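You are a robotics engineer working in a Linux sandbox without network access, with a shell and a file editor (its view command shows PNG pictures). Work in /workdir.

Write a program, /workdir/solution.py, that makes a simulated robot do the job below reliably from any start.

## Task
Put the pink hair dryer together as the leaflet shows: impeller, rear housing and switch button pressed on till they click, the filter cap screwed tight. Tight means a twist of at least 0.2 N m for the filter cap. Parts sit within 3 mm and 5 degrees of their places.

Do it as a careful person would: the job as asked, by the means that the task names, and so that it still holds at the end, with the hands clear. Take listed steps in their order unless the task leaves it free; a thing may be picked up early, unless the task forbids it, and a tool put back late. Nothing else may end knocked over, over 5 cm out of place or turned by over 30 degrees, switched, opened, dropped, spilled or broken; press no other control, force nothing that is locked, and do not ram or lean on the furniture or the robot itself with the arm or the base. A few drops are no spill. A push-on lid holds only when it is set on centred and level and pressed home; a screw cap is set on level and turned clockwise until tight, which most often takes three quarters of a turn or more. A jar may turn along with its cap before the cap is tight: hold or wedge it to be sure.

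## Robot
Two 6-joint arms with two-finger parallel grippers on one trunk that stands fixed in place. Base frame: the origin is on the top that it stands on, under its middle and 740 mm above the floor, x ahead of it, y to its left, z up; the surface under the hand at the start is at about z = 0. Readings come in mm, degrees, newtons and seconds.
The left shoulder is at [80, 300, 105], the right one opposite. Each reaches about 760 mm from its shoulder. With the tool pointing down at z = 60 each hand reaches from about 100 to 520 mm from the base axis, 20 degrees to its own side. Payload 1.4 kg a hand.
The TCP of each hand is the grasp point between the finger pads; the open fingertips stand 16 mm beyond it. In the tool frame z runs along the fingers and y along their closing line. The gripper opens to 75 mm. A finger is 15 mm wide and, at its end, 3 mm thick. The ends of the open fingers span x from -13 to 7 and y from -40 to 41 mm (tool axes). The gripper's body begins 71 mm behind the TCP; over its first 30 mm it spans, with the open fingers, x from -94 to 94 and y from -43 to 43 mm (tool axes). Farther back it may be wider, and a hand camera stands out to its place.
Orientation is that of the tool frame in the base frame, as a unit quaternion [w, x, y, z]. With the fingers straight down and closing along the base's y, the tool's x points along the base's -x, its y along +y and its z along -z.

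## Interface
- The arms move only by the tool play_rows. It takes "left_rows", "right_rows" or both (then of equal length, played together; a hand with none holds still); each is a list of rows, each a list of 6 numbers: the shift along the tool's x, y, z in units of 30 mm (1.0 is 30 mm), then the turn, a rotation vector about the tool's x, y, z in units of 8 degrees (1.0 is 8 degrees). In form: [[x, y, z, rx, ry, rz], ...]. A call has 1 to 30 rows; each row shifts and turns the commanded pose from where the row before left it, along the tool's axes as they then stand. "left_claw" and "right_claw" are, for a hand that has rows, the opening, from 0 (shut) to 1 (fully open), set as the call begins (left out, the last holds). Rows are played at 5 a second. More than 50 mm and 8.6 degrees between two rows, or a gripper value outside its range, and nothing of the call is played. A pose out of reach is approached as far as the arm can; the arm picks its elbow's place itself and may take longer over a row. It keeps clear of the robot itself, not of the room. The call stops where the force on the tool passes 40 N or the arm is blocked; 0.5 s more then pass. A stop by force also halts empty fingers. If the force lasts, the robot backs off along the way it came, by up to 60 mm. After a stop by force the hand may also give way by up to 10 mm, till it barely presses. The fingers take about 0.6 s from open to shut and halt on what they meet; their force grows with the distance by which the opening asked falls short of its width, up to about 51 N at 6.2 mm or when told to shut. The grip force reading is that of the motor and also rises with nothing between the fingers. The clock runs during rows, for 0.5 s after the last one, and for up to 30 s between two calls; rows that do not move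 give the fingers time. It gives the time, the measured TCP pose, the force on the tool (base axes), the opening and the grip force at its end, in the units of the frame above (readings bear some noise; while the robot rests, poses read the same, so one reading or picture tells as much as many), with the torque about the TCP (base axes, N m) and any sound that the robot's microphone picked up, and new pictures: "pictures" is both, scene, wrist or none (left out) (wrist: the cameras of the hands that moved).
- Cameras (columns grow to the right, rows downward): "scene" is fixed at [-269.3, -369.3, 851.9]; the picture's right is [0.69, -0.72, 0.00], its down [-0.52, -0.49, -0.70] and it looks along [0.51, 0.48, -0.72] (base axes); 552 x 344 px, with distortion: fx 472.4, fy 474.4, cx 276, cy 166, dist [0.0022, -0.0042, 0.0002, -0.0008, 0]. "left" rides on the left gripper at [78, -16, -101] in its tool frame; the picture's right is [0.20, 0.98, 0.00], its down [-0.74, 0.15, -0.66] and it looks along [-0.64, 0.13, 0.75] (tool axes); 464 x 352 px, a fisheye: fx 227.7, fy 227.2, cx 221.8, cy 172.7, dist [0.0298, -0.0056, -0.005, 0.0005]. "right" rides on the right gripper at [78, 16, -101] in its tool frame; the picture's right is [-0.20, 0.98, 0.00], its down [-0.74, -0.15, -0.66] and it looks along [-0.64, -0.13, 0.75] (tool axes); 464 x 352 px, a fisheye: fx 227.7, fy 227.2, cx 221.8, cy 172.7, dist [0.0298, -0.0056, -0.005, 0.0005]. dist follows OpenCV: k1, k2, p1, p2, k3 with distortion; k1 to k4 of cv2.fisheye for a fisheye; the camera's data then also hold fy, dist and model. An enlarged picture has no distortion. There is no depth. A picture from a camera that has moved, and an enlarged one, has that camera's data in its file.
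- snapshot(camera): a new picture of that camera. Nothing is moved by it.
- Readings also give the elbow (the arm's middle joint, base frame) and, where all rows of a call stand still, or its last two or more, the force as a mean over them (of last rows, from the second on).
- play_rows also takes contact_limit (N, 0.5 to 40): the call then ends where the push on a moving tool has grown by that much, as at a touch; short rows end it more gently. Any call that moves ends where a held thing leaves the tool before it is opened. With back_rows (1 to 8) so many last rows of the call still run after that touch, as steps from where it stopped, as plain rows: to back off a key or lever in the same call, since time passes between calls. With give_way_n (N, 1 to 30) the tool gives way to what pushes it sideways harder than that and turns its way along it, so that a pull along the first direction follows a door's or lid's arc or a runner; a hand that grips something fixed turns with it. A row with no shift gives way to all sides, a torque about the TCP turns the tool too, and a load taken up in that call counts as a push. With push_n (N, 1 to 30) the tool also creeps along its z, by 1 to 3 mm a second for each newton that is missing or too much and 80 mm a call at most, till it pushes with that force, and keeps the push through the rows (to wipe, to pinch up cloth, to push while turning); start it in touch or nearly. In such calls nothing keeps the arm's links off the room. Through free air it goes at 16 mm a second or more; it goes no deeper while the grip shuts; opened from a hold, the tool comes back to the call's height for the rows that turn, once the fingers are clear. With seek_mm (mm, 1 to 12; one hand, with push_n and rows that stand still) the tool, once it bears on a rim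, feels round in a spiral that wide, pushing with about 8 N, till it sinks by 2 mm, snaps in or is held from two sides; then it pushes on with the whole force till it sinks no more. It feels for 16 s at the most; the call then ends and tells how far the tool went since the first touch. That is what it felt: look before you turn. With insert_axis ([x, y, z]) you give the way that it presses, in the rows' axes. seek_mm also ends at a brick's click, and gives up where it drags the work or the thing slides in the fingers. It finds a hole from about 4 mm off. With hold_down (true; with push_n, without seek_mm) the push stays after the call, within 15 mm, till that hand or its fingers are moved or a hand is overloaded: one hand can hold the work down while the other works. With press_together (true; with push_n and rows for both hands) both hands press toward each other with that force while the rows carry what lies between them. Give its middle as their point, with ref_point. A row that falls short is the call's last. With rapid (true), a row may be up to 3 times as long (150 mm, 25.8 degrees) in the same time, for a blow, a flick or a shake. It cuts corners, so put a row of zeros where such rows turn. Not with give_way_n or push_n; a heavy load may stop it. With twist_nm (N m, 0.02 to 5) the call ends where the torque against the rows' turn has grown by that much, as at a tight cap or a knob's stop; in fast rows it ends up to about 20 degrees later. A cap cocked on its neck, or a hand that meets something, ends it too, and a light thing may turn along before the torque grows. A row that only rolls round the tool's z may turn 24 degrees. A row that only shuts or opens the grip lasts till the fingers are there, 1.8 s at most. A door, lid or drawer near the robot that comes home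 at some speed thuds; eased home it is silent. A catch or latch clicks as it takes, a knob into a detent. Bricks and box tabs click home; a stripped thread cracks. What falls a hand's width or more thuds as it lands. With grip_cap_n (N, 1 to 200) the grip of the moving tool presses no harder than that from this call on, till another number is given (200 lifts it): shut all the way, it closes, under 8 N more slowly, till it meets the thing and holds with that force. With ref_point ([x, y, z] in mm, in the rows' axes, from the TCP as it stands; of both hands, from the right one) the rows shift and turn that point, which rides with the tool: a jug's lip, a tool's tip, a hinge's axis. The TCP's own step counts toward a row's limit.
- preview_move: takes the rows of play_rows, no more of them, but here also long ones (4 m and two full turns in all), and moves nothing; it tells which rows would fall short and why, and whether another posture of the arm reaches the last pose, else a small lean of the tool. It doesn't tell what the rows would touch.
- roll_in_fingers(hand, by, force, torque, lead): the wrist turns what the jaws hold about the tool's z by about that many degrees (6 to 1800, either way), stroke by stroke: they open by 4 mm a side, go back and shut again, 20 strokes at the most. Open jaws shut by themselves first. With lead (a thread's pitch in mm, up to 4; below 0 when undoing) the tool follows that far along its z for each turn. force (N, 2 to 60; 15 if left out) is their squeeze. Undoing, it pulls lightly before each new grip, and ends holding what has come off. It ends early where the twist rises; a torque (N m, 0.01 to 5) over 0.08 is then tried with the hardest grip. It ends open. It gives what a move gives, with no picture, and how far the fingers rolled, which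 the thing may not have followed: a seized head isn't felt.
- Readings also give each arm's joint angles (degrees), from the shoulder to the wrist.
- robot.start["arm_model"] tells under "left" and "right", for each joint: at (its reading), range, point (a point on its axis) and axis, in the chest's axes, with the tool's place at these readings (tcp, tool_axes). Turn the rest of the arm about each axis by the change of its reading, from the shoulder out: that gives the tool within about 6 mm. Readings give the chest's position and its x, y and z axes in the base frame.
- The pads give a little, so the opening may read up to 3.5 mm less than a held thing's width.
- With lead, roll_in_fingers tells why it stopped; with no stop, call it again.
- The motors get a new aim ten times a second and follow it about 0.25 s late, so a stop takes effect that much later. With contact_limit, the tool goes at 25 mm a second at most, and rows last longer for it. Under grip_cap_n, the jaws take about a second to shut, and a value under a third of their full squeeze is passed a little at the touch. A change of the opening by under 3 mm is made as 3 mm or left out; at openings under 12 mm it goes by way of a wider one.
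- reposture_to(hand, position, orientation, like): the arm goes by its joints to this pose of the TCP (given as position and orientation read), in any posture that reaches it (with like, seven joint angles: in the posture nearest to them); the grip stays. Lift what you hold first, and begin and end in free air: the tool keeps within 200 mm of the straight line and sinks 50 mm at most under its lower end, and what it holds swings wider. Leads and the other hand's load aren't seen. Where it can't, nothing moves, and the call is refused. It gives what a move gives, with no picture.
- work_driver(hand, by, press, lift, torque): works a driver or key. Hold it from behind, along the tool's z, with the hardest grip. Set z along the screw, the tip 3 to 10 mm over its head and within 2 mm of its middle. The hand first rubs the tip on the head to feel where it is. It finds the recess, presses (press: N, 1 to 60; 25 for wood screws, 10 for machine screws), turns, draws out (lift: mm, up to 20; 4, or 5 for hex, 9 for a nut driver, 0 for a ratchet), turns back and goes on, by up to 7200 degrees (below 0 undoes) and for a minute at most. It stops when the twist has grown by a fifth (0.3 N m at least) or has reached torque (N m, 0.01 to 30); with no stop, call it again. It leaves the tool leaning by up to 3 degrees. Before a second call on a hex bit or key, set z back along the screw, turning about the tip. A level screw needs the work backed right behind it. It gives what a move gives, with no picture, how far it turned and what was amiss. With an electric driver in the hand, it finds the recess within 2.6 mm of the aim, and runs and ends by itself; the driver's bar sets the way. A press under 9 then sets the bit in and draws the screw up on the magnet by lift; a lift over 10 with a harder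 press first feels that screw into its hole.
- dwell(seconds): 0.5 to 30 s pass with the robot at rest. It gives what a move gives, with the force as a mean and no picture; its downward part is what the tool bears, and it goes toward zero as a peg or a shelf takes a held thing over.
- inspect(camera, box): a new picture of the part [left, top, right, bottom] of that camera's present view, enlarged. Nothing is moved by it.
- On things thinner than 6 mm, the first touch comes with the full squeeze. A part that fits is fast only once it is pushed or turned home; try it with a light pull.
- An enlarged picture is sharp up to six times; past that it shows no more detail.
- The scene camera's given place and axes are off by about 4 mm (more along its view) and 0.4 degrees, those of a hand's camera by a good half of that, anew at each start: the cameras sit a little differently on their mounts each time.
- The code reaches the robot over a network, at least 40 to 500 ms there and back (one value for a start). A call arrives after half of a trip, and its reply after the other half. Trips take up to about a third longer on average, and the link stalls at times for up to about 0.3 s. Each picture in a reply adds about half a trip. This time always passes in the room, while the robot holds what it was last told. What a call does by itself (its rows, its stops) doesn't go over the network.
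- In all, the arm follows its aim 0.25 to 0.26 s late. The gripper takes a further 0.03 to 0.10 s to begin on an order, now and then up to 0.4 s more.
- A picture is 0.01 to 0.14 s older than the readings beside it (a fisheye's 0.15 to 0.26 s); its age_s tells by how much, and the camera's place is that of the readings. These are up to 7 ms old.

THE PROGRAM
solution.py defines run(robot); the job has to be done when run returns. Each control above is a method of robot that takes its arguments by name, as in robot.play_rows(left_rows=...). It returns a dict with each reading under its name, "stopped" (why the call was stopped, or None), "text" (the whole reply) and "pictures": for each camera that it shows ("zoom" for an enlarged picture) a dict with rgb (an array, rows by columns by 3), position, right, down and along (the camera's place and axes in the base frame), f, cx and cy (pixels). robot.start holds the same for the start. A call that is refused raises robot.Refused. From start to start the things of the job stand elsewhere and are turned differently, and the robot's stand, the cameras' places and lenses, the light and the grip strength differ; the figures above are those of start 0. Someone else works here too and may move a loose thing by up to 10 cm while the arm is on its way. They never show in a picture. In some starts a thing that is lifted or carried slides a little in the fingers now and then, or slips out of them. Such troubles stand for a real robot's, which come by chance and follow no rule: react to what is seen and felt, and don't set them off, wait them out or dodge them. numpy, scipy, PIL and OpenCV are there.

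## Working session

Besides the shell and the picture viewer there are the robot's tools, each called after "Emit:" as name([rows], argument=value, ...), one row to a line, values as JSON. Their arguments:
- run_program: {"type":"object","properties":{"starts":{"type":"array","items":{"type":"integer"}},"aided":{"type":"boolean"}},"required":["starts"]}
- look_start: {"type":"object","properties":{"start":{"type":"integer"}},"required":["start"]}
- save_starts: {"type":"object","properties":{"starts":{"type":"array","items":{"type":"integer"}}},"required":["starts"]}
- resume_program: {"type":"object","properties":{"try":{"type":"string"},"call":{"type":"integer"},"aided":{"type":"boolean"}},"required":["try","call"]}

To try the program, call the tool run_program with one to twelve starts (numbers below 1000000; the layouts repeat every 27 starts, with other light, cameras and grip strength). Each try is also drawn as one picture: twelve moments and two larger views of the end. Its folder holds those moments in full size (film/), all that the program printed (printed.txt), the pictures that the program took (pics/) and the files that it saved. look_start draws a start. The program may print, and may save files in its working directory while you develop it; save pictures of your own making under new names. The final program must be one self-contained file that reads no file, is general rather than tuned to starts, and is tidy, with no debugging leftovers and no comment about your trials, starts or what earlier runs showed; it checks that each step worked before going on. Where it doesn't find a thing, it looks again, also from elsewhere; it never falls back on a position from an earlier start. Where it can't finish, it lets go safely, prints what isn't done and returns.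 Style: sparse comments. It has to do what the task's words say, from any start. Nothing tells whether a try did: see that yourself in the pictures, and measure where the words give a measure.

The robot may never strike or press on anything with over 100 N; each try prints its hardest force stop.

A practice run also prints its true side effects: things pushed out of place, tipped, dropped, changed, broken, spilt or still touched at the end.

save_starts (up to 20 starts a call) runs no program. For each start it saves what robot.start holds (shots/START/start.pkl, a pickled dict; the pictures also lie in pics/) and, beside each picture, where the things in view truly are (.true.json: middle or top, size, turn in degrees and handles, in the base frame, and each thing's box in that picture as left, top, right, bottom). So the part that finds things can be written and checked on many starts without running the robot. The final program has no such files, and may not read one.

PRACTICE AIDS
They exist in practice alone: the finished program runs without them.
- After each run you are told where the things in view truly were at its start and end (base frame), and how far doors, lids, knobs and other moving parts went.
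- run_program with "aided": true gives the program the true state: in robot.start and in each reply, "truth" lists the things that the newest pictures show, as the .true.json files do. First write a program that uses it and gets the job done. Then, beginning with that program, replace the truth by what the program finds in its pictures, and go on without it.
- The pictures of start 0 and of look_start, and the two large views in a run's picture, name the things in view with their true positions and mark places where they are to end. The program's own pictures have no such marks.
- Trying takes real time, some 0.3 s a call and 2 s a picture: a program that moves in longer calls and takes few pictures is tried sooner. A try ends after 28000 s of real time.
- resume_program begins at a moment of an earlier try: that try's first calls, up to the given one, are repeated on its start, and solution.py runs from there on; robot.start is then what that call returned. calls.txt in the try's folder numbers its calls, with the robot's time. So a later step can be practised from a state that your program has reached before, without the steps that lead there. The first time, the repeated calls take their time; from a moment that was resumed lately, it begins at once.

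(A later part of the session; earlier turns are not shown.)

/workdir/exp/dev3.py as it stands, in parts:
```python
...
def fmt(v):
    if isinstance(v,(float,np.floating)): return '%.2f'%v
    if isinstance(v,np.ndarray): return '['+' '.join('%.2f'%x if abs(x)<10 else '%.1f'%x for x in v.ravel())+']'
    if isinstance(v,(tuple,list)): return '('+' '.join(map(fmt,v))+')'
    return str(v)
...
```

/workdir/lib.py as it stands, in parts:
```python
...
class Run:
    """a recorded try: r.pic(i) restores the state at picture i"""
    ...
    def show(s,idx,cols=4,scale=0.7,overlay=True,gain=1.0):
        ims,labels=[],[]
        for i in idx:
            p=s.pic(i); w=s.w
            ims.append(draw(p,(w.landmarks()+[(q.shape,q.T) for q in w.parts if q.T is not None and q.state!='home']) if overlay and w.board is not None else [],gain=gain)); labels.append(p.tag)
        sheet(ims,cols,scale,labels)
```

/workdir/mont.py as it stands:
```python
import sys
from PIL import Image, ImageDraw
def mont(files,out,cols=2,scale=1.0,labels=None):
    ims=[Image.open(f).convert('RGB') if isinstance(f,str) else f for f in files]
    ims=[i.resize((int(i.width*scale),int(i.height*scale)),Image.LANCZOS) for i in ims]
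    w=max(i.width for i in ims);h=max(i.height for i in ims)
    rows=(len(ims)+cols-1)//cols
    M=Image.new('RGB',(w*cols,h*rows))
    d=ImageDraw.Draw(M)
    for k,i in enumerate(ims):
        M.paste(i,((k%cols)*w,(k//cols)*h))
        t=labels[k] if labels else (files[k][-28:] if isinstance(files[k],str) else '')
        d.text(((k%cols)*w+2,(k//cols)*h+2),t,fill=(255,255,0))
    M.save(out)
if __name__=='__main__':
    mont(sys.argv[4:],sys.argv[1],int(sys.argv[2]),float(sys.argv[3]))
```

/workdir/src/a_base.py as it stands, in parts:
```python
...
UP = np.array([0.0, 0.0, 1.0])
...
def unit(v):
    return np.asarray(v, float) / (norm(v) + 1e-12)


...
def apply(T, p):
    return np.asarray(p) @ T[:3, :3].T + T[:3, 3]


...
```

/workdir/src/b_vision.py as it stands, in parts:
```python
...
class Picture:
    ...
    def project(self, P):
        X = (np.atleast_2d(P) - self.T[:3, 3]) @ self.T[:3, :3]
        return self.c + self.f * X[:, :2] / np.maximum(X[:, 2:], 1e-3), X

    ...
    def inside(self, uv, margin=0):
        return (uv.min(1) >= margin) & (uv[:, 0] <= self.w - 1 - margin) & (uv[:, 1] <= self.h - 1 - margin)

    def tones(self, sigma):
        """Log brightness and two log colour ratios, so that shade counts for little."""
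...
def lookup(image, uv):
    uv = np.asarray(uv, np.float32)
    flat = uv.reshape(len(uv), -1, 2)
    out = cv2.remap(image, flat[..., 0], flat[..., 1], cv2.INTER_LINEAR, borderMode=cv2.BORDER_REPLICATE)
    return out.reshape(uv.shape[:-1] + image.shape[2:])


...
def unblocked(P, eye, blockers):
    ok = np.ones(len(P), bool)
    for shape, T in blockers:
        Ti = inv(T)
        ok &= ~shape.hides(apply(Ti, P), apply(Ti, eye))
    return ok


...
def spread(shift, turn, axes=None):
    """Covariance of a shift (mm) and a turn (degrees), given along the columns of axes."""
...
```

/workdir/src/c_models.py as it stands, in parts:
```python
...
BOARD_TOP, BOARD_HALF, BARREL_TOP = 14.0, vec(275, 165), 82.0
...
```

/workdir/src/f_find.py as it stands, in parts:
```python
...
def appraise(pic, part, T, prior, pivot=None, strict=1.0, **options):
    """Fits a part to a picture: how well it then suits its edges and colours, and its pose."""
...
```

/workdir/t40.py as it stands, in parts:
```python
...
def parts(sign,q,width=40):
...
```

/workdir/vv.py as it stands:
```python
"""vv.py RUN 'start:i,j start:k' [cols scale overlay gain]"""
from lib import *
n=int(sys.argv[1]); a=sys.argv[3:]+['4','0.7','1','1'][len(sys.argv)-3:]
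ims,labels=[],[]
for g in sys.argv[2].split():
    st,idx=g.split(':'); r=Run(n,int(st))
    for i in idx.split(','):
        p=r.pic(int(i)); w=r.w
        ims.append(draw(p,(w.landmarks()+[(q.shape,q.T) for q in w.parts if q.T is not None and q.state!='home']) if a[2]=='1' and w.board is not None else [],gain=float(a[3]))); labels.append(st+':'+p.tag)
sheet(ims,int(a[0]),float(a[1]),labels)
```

```bash
cd /workdir && sed -n 240,245p runs/025_start56/log.txt | cut -c1-200; sed -n 457,475p runs/025_start56/log.txt | cut -c1-200; sed -n 575,616p runs/025_start56/log.txt | cut -c1-160; python vv.py 25 '56:122,123,124,128,278,279,280,281,296' 3 0.6; cat src/f_find.py
```

```text
c246 p124   moved switch button
c248 p126   examine switch button False [377.6 296.4 21.2] 0.18 (left scene) 0.71
c249 p127   examine switch button False [93.5 248.2 7.20] 0.12 (scene) 0.71
c250 p128   examine switch button False [163.9 71.6 21.2] 0.09 (left) 0.71
c250 p128  found switch button 0.71 tilt 0/0 err [4.11 1.49 0.05]
c250 p128 -- checkpoint t=227 cpu=31 real=470
c474 p277 FETCH lint filter (0.09 left h17 lean25 world25 az-2 open66 cost0.1) False
c476 p278    sight left 0.70 161.52 0.58 [-0.08 -0.46 -0.71 0.04 0.08 -0.13]
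c479 p281   moved switch button
c481 p283   examine switch button False [378.0 289.4 21.2] 0.54 (scene right) 0.67
c483 p285   examine switch button False [46.4 22.3 7.20] 0.13 (left scene) 0.67
c485 p287   examine switch button False [398.8 297.6 21.2] 0.12 (scene right) 0.67
c486 p288    look 0.86 (0.67 0.96 0.92) [-0.33 -0.31 -0.60 0.05 0.05 0.01] tilt 0/0 err [-1.08 2.68 1.76]
c486 p288 -- checkpoint t=450 cpu=87 real=960
c487 p288     short [3.08 0.24 0.23 -0.11 1.05 0.91] [0.32 0.78 1.13 1.21 0.71 0.51]
c488 p289    sight left 0.70 195.99 0.34 [0.31 0.03 0.20 -0.07 -0.06 0.19]
c491 p292    sight left 0.70 196.01 0.23 [-0.25 -0.18 0.18 -0.05 -0.06 -0.03]
c492 p293    sight right 0.55 163.31 0.03 [0.12 0.05 -0.10 0.01 0.01 -0.02]
c494 p295   examine switch button False [378.0 289.4 21.2] 0.39 (scene right) 0.69
c495 p296   examine switch button False [92.7 262.3 7.20] 0.12 (right) 0.69
c495 p296   examine switch button False [397.4 138.2 21.2] 0.11 () 0.69
c495 p296   examine switch button False [51.7 -9.22 7.20] 0.10 () 0.69
c495 p296  found switch button 0.69 tilt 0/0 err [-0.29 -1.43 -0.06]
c495 p296 -- checkpoint t=458 cpu=89 real=970
c495 p296 FETCH lint filter (0.08 left h17 lean25 world25 az-2 open66 cost0.1) False
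c625 p413   moved switch button
c627 p415   examine switch button False [378.0 289.4 21.2] 0.51 (scene right) 0.63
c629 p417   examine switch button False [399.2 290.6 21.2] 0.14 (scene right) 0.63
c631 p419   examine switch button False [46.4 22.3 7.20] 0.10 (left scene) 0.63
c633 p421   examine switch button False [216.2 25.0 21.2] 0.08 (left scene) 0.63
c634 p422    look 0.82 (0.64 0.95 0.91) [-1.74 -1.04 1.81 0.27 -0.56 0.01] tilt 0/0 err [-1.77 2.19 0.73]
c634 p422 -- checkpoint t=546 cpu=125 real=1139
c635 p422     short [1.84 -0.26 -0.28 -0.01 2.62 1.70] [0.21 0.54 0.95 1.10 0.62 0.46]
c636 p423    sight left 0.51 196.49 18.39 [0.93 -2.37 4.27 -1.16 -1.00 0.10]
c639 p426    sight left 0.27 196.39 0.11 [0.12 0.12 -0.07 0.01 0.01 0.07]
c640 p427    sight right 0.54 163.29 0.00 [0.04 -0.03 -0.04 0.01 0.00 -0.00]
c642 p429   examine switch button False [377.6 296.4 21.2] 0.19 (scene right) 0.67
c643 p430   examine switch button False [130.7 34.3 21.2] 0.16 (scene) 0.67
c644 p431   examine switch button False [92.7 262.3 7.20] 0.12 (right) 0.67
c645 p432   examine switch button False [100.7 -59.5 7.20] 0.12 (scene) 0.67
c647 p433    sight left 0.29 97.75 63.14 [7.48 2.22 8.22 0.51 -2.67 0.17]
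c649 p435   examine switch button True [377.6 296.4 21.2] 0.19 (left scene) 0.38
c650 p435     short [3.25 -0.16 0.35 -0.29 2.61 2.60] [0.20 0.55 0.95 1.09 0.58 0.47]
c651 p436    sight left 0.33 197.86 54.62 [-5.35 -6.52 -3.28 -1.24 1.90 -1.54]
c652 p436     short [1.64 -0.47 0.86 -0.25 -1.36 -0.32] [0.38 0.78 0.96 0.90 0.60 0.60]
c653 p437    sight right 0.86 43.34 6.91 [-0.53 -4.33 -1.31 -0.68 -0.72 -0.21]
c655 p439   examine switch button True [130.7 34.3 21.2] 0.16 (right scene) 0.38
c656 p439     short [6.95 0.21 -0.03 -0.13 6.06 2.89] [0.41 0.74 1.02 0.92 0.58 0.62]
c657 p440    sight right 0.55 163.54 3.24 [0.60 0.77 2.33 0.54 -0.54 -0.07]
c658 p440     short [-1.15 -0.06 -0.02 -0.12 -0.69 -0.50] [0.25 0.56 0.92 1.07 0.54 0.43]
c659 p441    sight left 0.00 0.00 0.00 [0.00 0.00 0.00 0.00 0.00 0.00]
c660 p441     short [-0.43 0.56 -1.01 0.42 -0.09 0.53] [0.35 0.73 1.02 0.91 0.52 0.67]
c661 p442    sight right 0.72 166.24 4.63 [-0.71 -2.40 -6.01 -1.03 0.10 0.17]
c663 p444   examine switch button False [381.4 293.1 21.2] 0.43 (right scene) 0.70
c665 p446   examine switch button False [386.2 148.2 21.2] 0.14 (right scene) 0.70
c665 p446  found switch button 0.70 tilt 0/0 err [-0.13 -1.23 -1.69]
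c665 p446 -- checkpoint t=580 cpu=132 real=1184
c665 p446 FETCH lint filter None None
c665 p446 TROUBLE no hand can take the lint filter where it lies
c665 p446 -- checkpoint t=580 cpu=280 real=1336
c667 p447    sight right 0.55 163.27 0.55 [-0.16 0.76 0.44 0.25 0.10 -0.01]
c670 p450    sight left 0.05 63.42 0.16 [-0.70 0.23 -0.21 0.05 0.14 0.01]
c671 p451    sight right 0.55 163.22 0.02 [-0.01 0.06 -0.10 0.00 0.03 0.00]
c672 p452   examine lint filter False [198.8 80.7 21.2] 0.99 (scene) 0.82
c672 p452  found lint filter 0.82 tilt 1/0 err [-2.10 0.17 0.21]
c672 p452 -- checkpoint t=616 cpu=281 real=1370
c672 p452 FETCH lint filter None None


# ---------------------------------------------------------------- finding things

def find_board(pics, slack_mm):
    """The board's pose from pictures whose own poses are known to about slack_mm, or None."""
    grid = np.mgrid[160:661:20, -340:341:20, 0:360:6].reshape(3, -1).T.astype(float)
    poses = many_twists(np.c_[grid[:, :2], np.zeros((len(grid), 3)), np.radians(grid[:, 2])], np.zeros(3))
    worth = sum(np.concatenate([board_likeness(p, chunk) for chunk in np.array_split(poses, 8)]) for p in pics)
    fits = []
    for _ in range(3):
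        k = worth.argmax()
        worth[(np.abs(grid[:, :2] - grid[k, :2]).max(1) < 50) & (np.cos(np.radians(grid[:, 2] - grid[k, 2])) > 0.95)] = -99
        T = poses[k]
        prior = spread([10 + slack_mm, 10 + slack_mm, slack_mm], [slack_mm / 12, slack_mm / 12, 3])
        for pic in pics:
            placed = [(BOARD, T), (BODY, T @ BODY_ON_BOARD)]
            start = rough_motion(pic, T, T[:3, 3], prior)
            fit = Fit([pic], placed, T[:3, 3], prior, start, (0.6, 0.3))
            fits.append((fit.score * min(1.0, fit.seen / 0.5), fit.M @ T, pic))
    score, T, pic = max(fits, key=lambda f: f[0])
    if score < 0.45:
        return None
    return pose(rot_z(math.degrees(math.atan2(T[1, 0], T[0, 0]))), T[:3, 3] * (1, 1, 0))


# Brightness, blueness and redness of each material against the board's own colour: means, then spreads.
PAINTS = {"board": (-0.1, 0.0, 0.0, 0.24, 0.04, 0.02), "table": (-0.47, -0.11, 0.14, 0.25, 0.07, 0.035),
          "olive": (-0.68, -0.09, -0.015, 0.3, 0.07, 0.03), "black": (-1.1, 0.25, 0.01, 0.28, 0.12, 0.04),
          "white": (0.02, 0.3, 0.0, 0.3, 0.08, 0.035), "pink": (-0.27, 0.24, 0.55, 0.27, 0.09, 0.1),
          "teal": (-0.25, 0.64, -0.4, 0.27, 0.12, 0.09)}


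def paint_shares(pic):
    """For each material, how likely each pixel is to show it."""
    if pic.shares is None:
        v = pic.tones(1.2) - pic.source.tan.astype(np.float32)
        v = np.dstack([v[..., 0], v[..., 2], v[..., 1] + 0.5 * v[..., 2]])
        odds = {name: (1 + (((v - np.float32(p[:3])) / np.float32(p[3:])) ** 2).sum(2) / 5) ** -4 / float(np.prod(p[3:]))
                for name, p in PAINTS.items()}
        total = sum(odds.values()) + 0.3
        pic.shares = {name: o / total for name, o in odds.items()}
    return pic.shares


def paint_map(pic, part):
    shares = paint_shares(pic)
    return sum(w * shares[name] for name, w in part.paint.items())


def blob_worth(pic, part, P):
    """How much the picture shows the part's colour at each of these middles and not round them."""
    D = P - pic.eye
    D /= np.linalg.norm(D, axis=1, keepdims=True)
    side = np.cross(D, UP)
    side /= np.linalg.norm(side, axis=1, keepdims=True) + 1e-9
    tall = 0.9 * (part.radius * np.abs(D[:, 2]) + part.height / 2 * np.hypot(D[:, 0], D[:, 1]))
    u, v = part.radius * side, tall[:, None] * np.cross(side, D)
    means = []
    for sizes, image in (((0.3, 0.7), paint_map(pic, part)), ((1.55,), paint_shares(pic)[part.colour])):
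        ring = [(s * math.cos(a), s * math.sin(a)) for s in sizes for a in np.arange(10) * math.pi / 5 + s]
        Q = np.stack([P + c * u + s * v for c, s in ring], 1)
        means.append(lookup(image, np.clip(pic.project(Q.reshape(-1, 3))[0], -1, 2000).reshape(len(P), -1, 2)).mean(1))
    return means[0] - 0.8 * means[1]


def candidates(world, part, pics):
    """Places where the pictures show something of the part's colour and size, the likeliest first."""
    grid = np.mgrid[-420:421:5, -330:301:5].reshape(2, -1).T.astype(float)
    P = apply(world.board, np.c_[grid, BOARD_TOP * (np.abs(grid) < BOARD_HALF).all(1) + 0.45 * part.height])
    P = P[(P[:, 0] > -60) & (P[:, 0] < 800)]
    views = [(pic, *pic.project(P)) for pic in pics]
    hint = np.max([np.where(pic.inside(uv) & (X[:, 2] > 30), lookup(cv2.blur(paint_map(pic, part), (5, 5)), np.clip(
        uv[:, None], -1, 2000)[:32000])[:, 0], 0) for pic, uv, X in views], axis=0)
    P = P[hint > 0.25]
    if len(P):
        P = P[(world.obstacles(skip=[part]).room(P) > 0.4 * min(part.radius, part.height / 2))
              & (np.linalg.norm((P - world.body[:3, 3])[:, :2], axis=1) > 40)]
    if not len(P):
        return []
    total, weight = np.zeros(len(P)), np.full(len(P), 0.6)
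    for pic in pics:
        uv, X = pic.project(P)
        seen = pic.inside(uv, 4) & (X[:, 2] > 30)
        seen[seen] = unblocked(P[seen], pic.eye, [b for b in pic.blockers if b[0] is not part.shape])
        if seen.any():
            w = np.clip(part.radius * pic.f / X[seen, 2] / 8, 0.2, 1)
            total[seen] += w * blob_worth(pic, part, P[seen])
            weight[seen] += w
    worth, out = total / weight, []
    if part.last_seen is not None:
        worth *= 0.5 + 0.7 / (1 + (np.linalg.norm((P - part.last_seen)[:, :2], axis=1) / 200) ** 4)
    while worth.max() > 0.08 and len(out) < 4:
        k = worth.argmax()
        out.append((P[k], worth[k]))
        worth[np.linalg.norm(P - P[k], axis=1) < part.radius + 12] = 0
    return out


def leaning(direction, tilt):
    return unit(direction) * math.sin(math.radians(tilt)) + UP * math.cos(math.radians(tilt))


def resting(world, part, xy, axis, spin=0.0):
    """The pose of a part with this axis that rests with its middle over xy."""
    R = swing(UP, axis) if axis[2] > -0.99 else rot_y(180)
    R = R @ rot_z(spin)
    low = ((part.corners - UP * part.height / 2) @ R[2]).min()
    middle = vec(xy[0], xy[1], world.level(np.r_[xy[:2], 0]) - low)
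    return pose(R, middle - R[:, 2] * part.height / 2)


def postures(world, part, xy, doubt):
    """Groups of the ways that a part can rest near xy, the commonest first: (pose, its spread, odds against it)."""
    spins = np.arange(0, 360 / part.fold, 28) if part.fold else [0]
    on_board = apply(inv(world.board), np.r_[xy[:2], 0])[:2]
    beyond = np.abs(on_board) - BOARD_HALF

    def group(axes, tilt, turn, odds, xy=xy):
        out = []
        for axis in axes:
            across = cross(axis, UP) if abs(axis[2]) < 0.99 else vec(1, 0, 0)
            frame = np.c_[unit(across), cross(axis, unit(across)), axis]
            C = spread([doubt, doubt, 0.6 + tilt / 5], 1)
            C[3:, 3:] = spread(1, [tilt, turn, 14 if part.fold else 1], frame)[3:, 3:]
            out += [(resting(world, part, xy, axis, spin), C, odds) for spin in spins]
        return out

    def across_edge(by):
        k = beyond.argmax()
        return xy[:2] + world.board[:2, k] * np.sign(on_board[k]) * (by - beyond[k])

    first = group([UP], 0.5, 0.5, 0)
    if 0 < beyond.max() < 10:
        first = group([UP], 0.5, 0.5, 0, across_edge(-1))
    if -10 < beyond.max() < part.radius + 12:
        outward = world.board[:3, :2] @ (np.sign(on_board) * (np.maximum(beyond - beyond.max() + 15, 0)))
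        first += group([leaning(outward, t) for t in (17, 27, 37)], 5, 5, 0.02, across_edge(max(1, beyond.max())))
    ways = [rot_z(a)[:, 0] for a in range(0, 180 if part.reversible else 360, 30)]
    rest = group([leaning(d, part.lying) for d in ways], 2, 13, 0.04)
    return [first, rest + ([] if part.reversible else group([-UP], 0.5, 0.5, 0.15 if part.screws else 0.04))]


def colour_match(pic, part, T):
    """The share of the part's outline that has its colour, less some for its colour outside it."""
    middle, reach = apply(T, UP * part.height / 2), 1.3 * part.size
    d = unit(middle - pic.eye)
    u = unit(cross(d, UP))
    g = np.mgrid[-1:1:27j, -1:1:27j].reshape(2, -1).T
    P = middle + reach * g[np.hypot(*g.T) <= 1] @ np.array([u, cross(u, d)])
    D, uv = P - pic.eye, pic.project(P)[0]
    t = part.shape.hits(np.tile(apply(inv(T), pic.eye), (len(P), 1)), D @ T[:3, :3])
    t = np.where(np.isfinite(t), t, 9).min(1)
    on = t < 9
    seen = pic.inside(uv) & unblocked(pic.eye + D * np.where(on, t, 1 - reach / norm(middle - pic.eye))[:, None],
                                      pic.eye, [b for b in pic.blockers if b[0] is not part.shape])
    if (on & seen).sum() < 10:
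        return 0.0
    fill = lookup(paint_map(pic, part), uv[on & seen, None]).mean()
    spill = lookup(paint_shares(pic)[part.colour], uv[seen, None])[~on[seen]].sum() / (on & seen).sum()
    return float(fill - 0.25 * min(spill, 1.5))


def appraise(pic, part, T, prior, pivot=None, strict=1.0, **options):
    """Fits a part to a picture: how well it then suits its edges and colours, and its pose."""
    fit = Fit([pic], [(part.shape, T)], apply(T, UP * part.height / 2) if pivot is None else pivot, prior, **options)
    T = fit.M @ T
    colour = colour_match(pic, part, T)
    pic.dbg = fit.score, colour, fit.seen  #dbg
    return fit.score / part.clarity * min(1.0, max(0.0, colour / (strict * part.hue))) * min(1.0, fit.seen / (strict * 0.45)), T


def settle(world, part, pics, xy, doubt, strict=1.0):
    """The likeliest way in which the part rests near xy: (worth, pose); the first picture should be the best."""
    best = (0.0, None)
    for group in postures(world, part, xy, doubt):
        tried = []
        for T, prior, odds in group:
            worth, T = appraise(pics[0], part, T, prior, strict=strict, spacing=10.0 if len(group) > 20 else 7.0)
            odds += 0.04 * max(0.0, world.hover(part, T) - 2)
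            tried.append((worth - odds, T, prior * 0.15 + spread([2, 2, 1], 1), odds))
        for worth, T, prior, odds in sorted(tried, key=lambda t: -t[0])[:3]:
            others = [appraise(p, part, T, prior) for p in pics[1:]]
            worth = np.mean([worth] + [w - odds - 0.015 * min(10.0, max(0.0, gap(T, U)[0] - 4)) for w, U in others])
            best = max(best, (worth, T), key=lambda b: b[0])
        if best[0] > 0.8 and part.height > 2 * part.radius - 5 > 20:
            break
    return best
```

View /workdir/view/a.png

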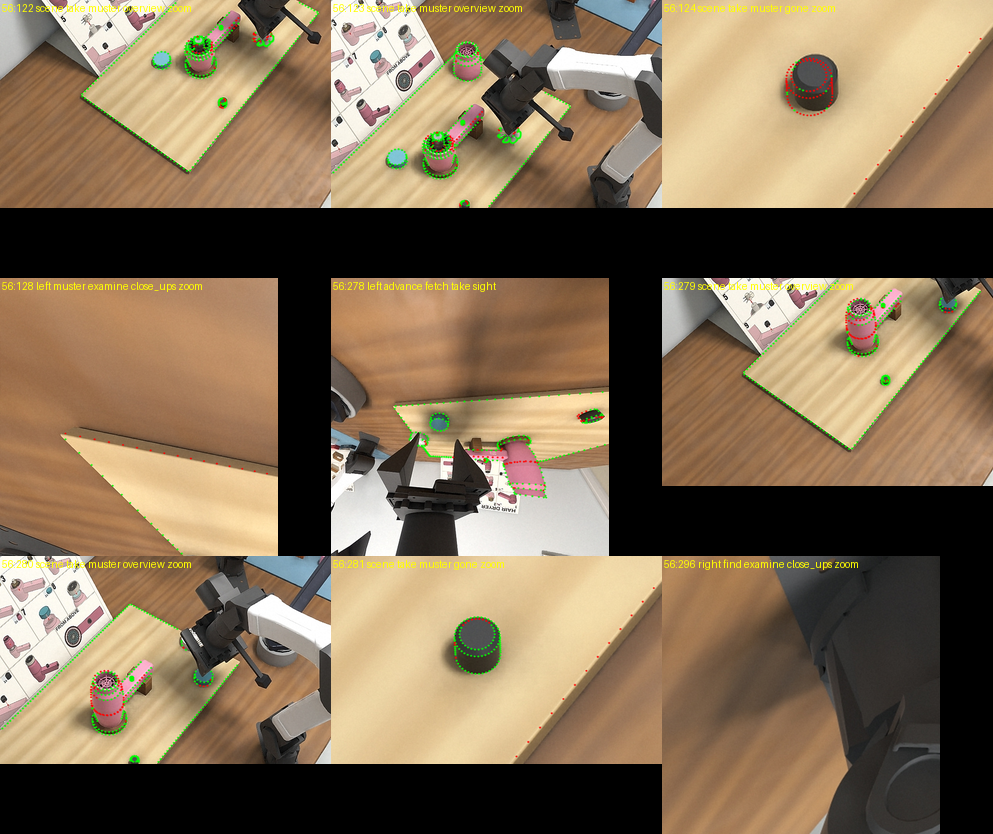

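```bash
cd /workdir && cat lib.py && cat > t51.py <<'EOF'
from lib import *
r=Run(25,56); w=r.w; b=w.parts[7]
for i in (124,279,281,295):
    pic=r.pic(i)
    if b.T is None: b.T=T
    worth,T=appraise(pic,b,b.T,spread(3,2),strict=0.5)
    uv=pic.project(np.array([apply(T,UP*16),apply(T,UP*4)+8*unit((pic.eye-T[:3,3])*(1,1,0))]))[0]
    v = pic.tones(1.2) - pic.source.tan.astype(np.float32)
    v = np.dstack([v[..., 0], v[..., 2], v[..., 1] + 0.5 * v[..., 2]])
    print(i,pic.source.name,fmt(worth),fmt(pic.dbg),'tan',pic.source.tan,[ (pic.rgb[int(y),int(x)].tolist(),v[int(y),int(x)].round(2).tolist()) for x,y in uv])
EOF
python t51.py; grep -n "short" runs/025_start56/log.txt | cut -c1-120 | tail -32; grep -c short runs/025_*/log.txt
```

```text
import glob,pickle,json,time,sys,os
for f in sorted(glob.glob('/workdir/src/*.py'))+['/workdir/exp/dev3.py']: exec(compile(open(f).read(),f,'exec'))
from PIL import Image
from mont import mont
def load(run): return pickle.load(open(glob.glob(f"/workdir/runs/{run}shots.pkl" if run.endswith("/") else f"/workdir/runs/{run}*/shots.pkl")[0],"rb"))
def draw(pic,placed,k=1,im=None,col=None,gain=1.0):
    im=cv2.resize(np.clip(pic.rgb*gain,0,255).astype(np.uint8),None,fx=k,fy=k,interpolation=cv2.INTER_CUBIC) if im is None else im
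    if not placed: return im
    t=Trace(pic,placed,np.zeros(3),6)
    if len(t.w)<2: return im
    t.scan(4); at,w=t.match(np.zeros(len(t.w)),1.2)
    for u,a in zip(t.uv,w):
        cv2.circle(im,tuple(int(x) for x in np.rint(((u+0.5)*k-0.5)*8)),8,col or ((0,255,0) if a>0.4 else (255,0,0)),-1,cv2.LINE_AA,3)
    return im
def sheet(ims,cols,scale=1.0,labels=None,out='view/a.png'):
    mont([Image.fromarray(i) for i in ims],'/workdir/'+out,cols,scale,labels or ['']*len(ims))
def truth(start):
    return {t['name']:t for t in json.load(open(f'/workdir/shots/{start}/pics/000_scene.true.json'))['things']}
class Run:
    """a recorded try: r.pic(i) restores the state at picture i"""
    def __init__(s,n,start):
        d=load('%03d_start%d/'%(n,start)); s.S=d['shots']; s.points=d['points']; s.d=d
        class R: pass
        r=R(); r.start=d['start']; s.job=Job(r); s.w=s.job.world
    def state(s,st):
        import copy
        restore_state(s.job,copy.deepcopy(st)); DEV['world']=s.w
    def pic(s,i,fitted=True):
        d=s.S[i]; s.state(d['state']); T=d['T' if fitted else 'T0']; DEV['truth']=d['truth']; DEV['calls']=d['call']
        p=Picture(dict(rgb=cv2.imdecode(np.frombuffer(d['jpg'],np.uint8),1)[...,::-1],f=d['f'],cx=d['c'][0],cy=d['c'][1],position=T[:3,3],right=T[:3,0],down=T[:3,1],along=T[:3,2]))
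        cam=[c for c in s.job.search.cameras if c.name==d['cam']][0]; cam.shift_by(T@inv(cam.camera)); p.tag='%d %s %s'%(i,d['cam'],d['tag'][-30:])
        return cam.place_picture(p)
    def show(s,idx,cols=4,scale=0.7,overlay=True,gain=1.0):
        ims,labels=[],[]
        for i in idx:
            p=s.pic(i); w=s.w
            ims.append(draw(p,(w.landmarks()+[(q.shape,q.T) for q in w.parts if q.T is not None and q.state!='home']) if overlay and w.board is not None else [],gain=gain)); labels.append(p.tag)
        sheet(ims,cols,scale,labels)
124 scene 0.48 (0.77 0.14 0.93) tan [ 4.9   0.17 -0.33] [([80, 82, 81], [-0.30000001192092896, 0.3400000035762787, -0.029999999329447746]), ([53, 46, 36], [-0.7799999713897705, 0.03999999910593033, -0.0])]
279 scene 0.52 (0.71 0.16 0.95) tan [ 4.9   0.17 -0.33] [([81, 83, 82], [-0.3100000023841858, 0.3400000035762787, -0.019999999552965164]), ([41, 37, 28], [-0.8999999761581421, 0.09000000357627869, 0.0])]
281 scene 0.51 (0.77 0.15 0.93) tan [ 4.9   0.17 -0.33] [([81, 83, 82], [-0.3100000023841858, 0.3400000035762787, -0.019999999552965164]), ([56, 48, 37], [-0.7599999904632568, 0.03999999910593033, 0.009999999776482582])]
295 right 0.98 (0.72 0.83 0.87) tan [ 5.3   0.16 -0.33] [([64, 68, 67], [-0.8700000047683716, 0.38999998569488525, -0.019999999552965164]), ([43, 38, 34], [-1.2699999809265137, 0.17000000178813934, 0.029999999329447746])]
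8:c11 p5     short [-0.22 -0.54 -0.39 -0.31 0.01 -1.00] [0.36 0.83 1.04 0.99 0.69 0.62]
10:c13 p6     short [-0.96 0.70 -0.57 1.04 0.22 -0.00] [0.34 0.79 1.01 0.97 0.70 0.60]
13:c16 p8     short [0.54 -1.42 -0.80 0.42 0.48 0.00] [0.40 0.89 1.04 0.99 0.69 0.65]
16:c20 p10     short [-0.78 -0.35 -1.02 0.74 -0.62 -0.52] [0.39 0.86 0.96 0.95 0.67 0.67]
18:c22 p11     short [-0.06 0.71 0.20 -0.01 1.08 1.32] [0.38 0.83 0.95 0.90 0.62 0.63]
39:c42 p30     short [1.30 0.57 -0.58 -0.55 -1.29 -0.75] [0.36 0.74 0.96 0.95 0.68 0.60]
45:c46 p33     short [-0.75 -0.24 0.06 -1.08 0.41 0.26] [0.34 0.78 0.92 0.98 0.66 0.58]
50:c52 p38     short [0.07 -0.00 -0.04 1.09 0.72 0.29] [0.35 0.77 0.91 0.96 0.63 0.57]
61:c68 p48     short [-0.13 -1.00 -0.26 -0.18 0.13 0.06] [0.39 0.82 0.84 0.92 0.69 0.60]
165:c167 p87     short [0.57 1.00 -0.36 0.34 0.44 0.21] [0.39 0.94 0.90 1.05 0.76 0.60]
184:c192 p101     short [-0.37 -0.94 0.63 -0.59 0.14 -0.21] [0.40 1.01 0.91 0.99 0.86 0.62]
287:c290 p148     short [-0.06 0.99 -0.28 0.13 -0.81 -0.61] [0.33 1.02 1.01 1.00 0.85 0.62]
342:c357 p209     short [1.58 0.85 -1.14 0.61 0.74 0.81] [0.31 0.90 1.02 1.02 0.78 0.61]
353:c367 p218     short [-0.49 -0.20 1.06 -0.67 0.16 0.05] [0.28 0.84 1.00 1.06 0.83 0.63]
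374:c394 p238     short [-0.22 -0.54 -0.14 -1.07 -0.47 -0.39] [0.26 0.84 1.06 1.17 0.79 0.64]
380:c398 p241     short [-0.04 -0.96 0.76 -0.50 0.10 0.00] [0.28 0.80 1.05 1.11 0.75 0.61]
431:c440 p255     short [0.06 1.01 0.27 -1.25 -0.20 -0.03] [0.28 0.82 1.11 1.15 0.74 0.61]
440:c449 p263     short [0.32 0.99 -0.95 0.96 0.35 0.32] [0.28 0.83 1.13 1.13 0.75 0.61]
443:c455 p268     short [0.00 0.10 -0.68 1.35 -0.29 0.14] [0.28 0.85 1.19 1.18 0.78 0.59]
465:c487 p288     short [3.08 0.24 0.23 -0.11 1.05 0.91] [0.32 0.78 1.13 1.21 0.71 0.51]
476:c496 p296     short [-1.40 -0.64 0.19 -0.05 -1.12 0.09] [0.27 0.76 1.11 1.20 0.72 0.53]
484:c508 p307     short [3.84 -0.01 -0.31 0.00 4.02 2.20] [0.24 0.72 1.13 1.21 0.71 0.52]
495:c518 p316     short [0.89 -0.57 -0.25 -0.09 0.77 1.38] [0.20 0.72 1.15 1.21 0.65 0.56]
504:c532 p329     short [-4.16 0.81 -0.06 -0.48 -3.21 -3.21] [0.21 0.68 1.13 1.21 0.66 0.54]
532:c571 p364     short [0.15 -0.15 -0.40 0.15 -1.09 -0.37] [0.28 0.63 1.09 1.20 0.60 0.45]
545:c587 p378     short [3.63 0.19 0.30 -0.29 2.29 1.49] [0.26 0.58 1.05 1.17 0.56 0.43]
582:c635 p422     short [1.84 -0.26 -0.28 -0.01 2.62 1.70] [0.21 0.54 0.95 1.10 0.62 0.46]
592:c650 p435     short [3.25 -0.16 0.35 -0.29 2.61 2.60] [0.20 0.55 0.95 1.09 0.58 0.47]
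594:c652 p436     short [1.64 -0.47 0.86 -0.25 -1.36 -0.32] [0.38 0.78 0.96 0.90 0.60 0.60]
597:c656 p439     short [6.95 0.21 -0.03 -0.13 6.06 2.89] [0.41 0.74 1.02 0.92 0.58 0.62]
599:c658 p440     short [-1.15 -0.06 -0.02 -0.12 -0.69 -0.50] [0.25 0.56 0.92 1.07 0.54 0.43]
601:c660 p441     short [-0.43 0.56 -1.01 0.42 -0.09 0.53] [0.35 0.73 1.02 0.91 0.52 0.67]
runs/025_start54/log.txt:22
runs/025_start56/log.txt:36
runs/025_start61/log.txt:31
runs/025_start62/log.txt:10
runs/025_start66/log.txt:10
runs/025_start68/log.txt:20
runs/025_start70/log.txt:21
runs/025_start71/log.txt:25
runs/025_start72/log.txt:35
runs/025_start73/log.txt:12
runs/025_start76/log.txt:24
runs/025_start78/log.txt:16
```

```bash
cd /workdir && sed -n 1,140p src/b_vision.py
```

```text
# ---------------------------------------------------------------- fitting shapes to pictures

class Picture:
    """An undistorted picture; T is the camera's pose as far as it is known."""

    def __init__(self, data):
        self.rgb = np.ascontiguousarray(data["rgb"], np.uint8)
        self.h, self.w = self.rgb.shape[:2]
        self.f, self.c = float(data["f"]), vec(data["cx"], data["cy"])
        U, _, V = np.linalg.svd(np.array([data["right"], data["down"], data["along"]]).T)
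        self.read = pose(U @ V, data["position"])
        self.T = self.read.copy()
        self.blockers, self.source, self.shares, self.sure = [], None, None, False
        self._smooth = {}

    @property
    def eye(self):
        return self.T[:3, 3]

    def project(self, P):
        X = (np.atleast_2d(P) - self.T[:3, 3]) @ self.T[:3, :3]
        return self.c + self.f * X[:, :2] / np.maximum(X[:, 2:], 1e-3), X

    def ray(self, uv):
        uv = np.atleast_2d(uv)
        return np.c_[(uv - self.c) / self.f, np.ones(len(uv))] @ self.T[:3, :3].T

    def on_level(self, uv, z):
        d = self.ray(uv)
        return self.eye + d * ((z - self.eye[2]) / np.minimum(d[:, 2], -1e-6))[:, None]

    def inside(self, uv, margin=0):
        return (uv.min(1) >= margin) & (uv[:, 0] <= self.w - 1 - margin) & (uv[:, 1] <= self.h - 1 - margin)

    def tones(self, sigma):
        """Log brightness and two log colour ratios, so that shade counts for little."""
        if sigma not in self._smooth:
            g = np.log(cv2.GaussianBlur(self.rgb.astype(np.float32), (0, 0), sigma) + 18)
            r, gr, b = g[..., 0], g[..., 1], g[..., 2]
            self._smooth[sigma] = np.dstack([(r + gr + b) / 3, 1.5 * (r - gr), 1.2 * (b - (r + gr) / 2)])
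        return self._smooth[sigma]


def lookup(image, uv):
    uv = np.asarray(uv, np.float32)
    flat = uv.reshape(len(uv), -1, 2)
    out = cv2.remap(image, flat[..., 0], flat[..., 1], cv2.INTER_LINEAR, borderMode=cv2.BORDER_REPLICATE)
    return out.reshape(uv.shape[:-1] + image.shape[2:])


class Hull:
    """A convex block given by its corners."""

    def __init__(self, corners):
        self.corners = np.array(corners, float)
        self.planes = np.unique(ConvexHull(self.corners).equations.round(5), axis=0)

    def entry(self, P, D):
        """Where the lines P + t D enter and leave the block."""
        a = P @ self.planes[:, :3].T + self.planes[:, 3]
        b = D @ self.planes[:, :3].T
        t = -a / np.where(np.abs(b) < 1e-9, 1e-9, b)
        return np.where(b < -1e-9, t, -1e9).max(1), np.where(b >= -1e-9, t, 1e9).min(1)

    def distance(self, P):
        return (P @ self.planes[:, :3].T + self.planes[:, 3]).max(-1)


def box(x0, x1, y0, y1, z0, z1):
    return Hull([(x, y, z) for x in (x0, x1) for y in (y0, y1) for z in (z0, z1)])


class Shape:
    """Outlines (r, z, weight of the ring there, weight of the flank that follows) turned about z,
    with straight edges (from, to, weight) and blocks that hide what lies behind them."""

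    def __init__(self, outlines=(), lines=(), blocks=()):
        self.rings = [v[:3] for o in outlines for v in o if v[2] > 0]
        self.cones = np.array([(*a[:2], *b[:2], a[3]) for o in outlines for a, b in zip(o, o[1:])]).reshape(-1, 5)
        self.lines = [(vec(*a), vec(*b), w) for a, b, w in lines]
        self.blocks = list(blocks)

    def hits(self, P, D):
        """For each line P + t D, all t at which it meets a surface (nan for none)."""
        out = [np.full((len(P), 1), np.nan)]
        if len(self.cones):
            r0, z0, r1, z1 = self.cones[:, :4].T
            flat = np.abs(z1 - z0) < 1e-3
            k = (r1 - r0) / np.where(flat, 1, z1 - z0)
            pp, pd, dd = ((u[:, :2] * v[:, :2]).sum(1)[:, None] for u, v in ((P, P), (P, D), (D, D)))
            pz, dz = P[:, 2:], np.where(np.abs(D[:, 2:]) < 1e-9, 1e-9, D[:, 2:])
            r = r0 + k * (pz - z0)
            a, b, c = dd - (k * dz) ** 2, pd - r * k * dz, pp - r * r
            with np.errstate(invalid="ignore", divide="ignore"):
                root = np.sqrt(b * b - a * c)
                for t in ((-b - root) / a, (-b + root) / a):
                    z = pz + t * dz
                    out.append(np.where(~flat & ((z - z0) * (z - z1) <= 0), t, np.nan))
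                t = (z0 - pz) / dz
                r = np.sqrt(np.maximum(pp + 2 * t * pd + t * t * dd, 0))
                out.append(np.where(flat & ((r - r0) * (r - r1) <= 0), t, np.nan))
        for block in self.blocks:
            a, b = block.entry(P, D)
            out += [np.where(a < b, t, np.nan)[:, None] for t in (a, b)]
        return np.hstack(out)

    def hides(self, P, eye, skin=0.8):
        D = eye - P
        far = np.linalg.norm(D, axis=1, keepdims=True)
        t = self.hits(P, D / far)
        return ((t > skin) & (t < far)).any(1)

    def edges(self, eye, step):
        """Points, tangents, weights and edge numbers of all edges seen from eye, hidden ones too."""
        parts = []
        for r, z, w in self.rings:
            n = int(min(120, max(14, 2 * math.pi * r / step)))
            a = (np.arange(n) + 0.5) * 2 * math.pi / n
            c, s = np.cos(a), np.sin(a)
            parts.append((np.c_[r * c, r * s, np.full(n, z)], np.c_[-s, c, 0 * c], w))
        lines = list(self.lines)
        rho, az = math.hypot(eye[0], eye[1]), math.atan2(eye[1], eye[0])
        for r0, z0, r1, z1, w in self.cones:
            if w > 0:
                c = (r0 + (r1 - r0) * (eye[2] - z0) / (z1 - z0)) / max(rho, 1e-6)
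                for side in (-1, 1) if abs(c) < 0.97 else ():
                    u = vec(math.cos(az + side * math.acos(c)), math.sin(az + side * math.acos(c)), 0)
                    lines.append(((r0 + 0.03) * u + z0 * UP, (r1 + 0.03) * u + z1 * UP, w))
        for a, b, w in lines:
            n = int(min(70, max(2, norm(b - a) / step)))
            parts.append((a + np.outer((np.arange(n) + 0.5) / n, b - a), np.tile(unit(b - a), (n, 1)), w))
        return (np.vstack([p[0] for p in parts]), np.vstack([p[1] for p in parts]),
                np.concatenate([np.full(len(p[0]), float(p[2])) for p in parts]),
                np.concatenate([np.full(len(p[0]), i) for i, p in enumerate(parts)]))


class Balls:
    """Rows of x, y, z, r that hide what lies behind them."""
```

```bash
cd /workdir && cat > t52.py <<'EOF'
from lib import *
r=Run(25,56); w=r.w
for i in (289,292,379,423,426,433,436):
    d=r.S[i]; a=d['state']['arms'][0]; print(i,d['cam'],d['call'],a['q'].round(2),(a['aim']-a['q']).round(2))
def med(pic):
    P = apply(w.board, np.c_[np.mgrid[-260:261:10, -150:151:10].reshape(2, -1).T, np.full(53*31, BOARD_TOP + 1)])
    uv, X = pic.project(P); seen = pic.inside(uv) & (X[:, 2] > 20) & unblocked(P, pic.eye, pic.blockers)
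    return seen.sum(),np.percentile(lookup(pic.tones(1.6), uv[seen, None])[:, 0,0],(25,50,75)).round(2) if seen.sum()>3 else None
for i in (1,2,122,123,124,279,281):
    p=r.pic(i); print(p.tag,med(p),p.source.tan)
r.show([379,423,426,0,1,279],3,0.8)
EOF
python t52.py; sed -n 635,640p runs/025_start56/calls.txt | cut -c1-200
```

```text
289 left 488 [ 16.04 -40.36  87.76  84.16  89.08  -0.87] [-0.03 -0.51 -0.97  1.09  0.71  0.61]
292 left 491 [ 15.97 -40.4   87.75  84.16  89.04  -0.92] [ 0.05 -0.47 -0.97  1.09  0.75  0.66]
379 left 588 [ 15.31 -40.2   87.71  84.31  87.8   -1.43] [ 0.29 -0.46 -0.89  0.99  0.76  0.59]
423 left 636 [ 17.1  -39.73  88.23  84.06  87.55  -1.62] [ 0.07 -0.7  -1.07  1.05 -0.42  0.62]
426 left 639 [ 17.06 -39.76  88.26  84.09  87.64  -1.54] [ 0.11 -0.66 -1.1   1.02 -0.51  0.55]
433 left 647 [  1.3  -13.96 122.47  52.05  92.54   0.34] [-0.13  0.42  0.81 -1.05  0.62  0.45]
436 left 651 [ 15.92 -39.85  87.7   84.28  87.67  -2.48] [ 0.44 -0.63 -0.79  0.92 -0.47 -0.21]
1 scene work survey overview zoom (np.int64(1120), array([4.99, 5.19, 5.26])) [ 4.9   0.17 -0.33]
2 scene work survey overview zoom (np.int64(1009), array([5.09, 5.25, 5.32])) [ 4.9   0.17 -0.33]
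122 scene take muster overview zoom (np.int64(1141), array([5.23, 5.3 , 5.34])) [ 4.9   0.17 -0.33]
123 scene take muster overview zoom (np.int64(969), array([5.18, 5.28, 5.33])) [ 4.9   0.17 -0.33]
124 scene take muster gone zoom (np.int64(85), array([5.32, 5.35, 5.38])) [ 4.9   0.17 -0.33]
279 scene take muster overview zoom (np.int64(1212), array([5.21, 5.29, 5.34])) [ 4.9   0.17 -0.33]
281 scene take muster gone zoom (np.int64(83), array([5.31, 5.35, 5.39])) [ 4.9   0.17 -0.33]
635 554.4 s play_rows
636 554.5 s inspect
637 554.7 s inspect
638 554.9 s inspect
639 555.0 s inspect
640 555.2 s inspect
```

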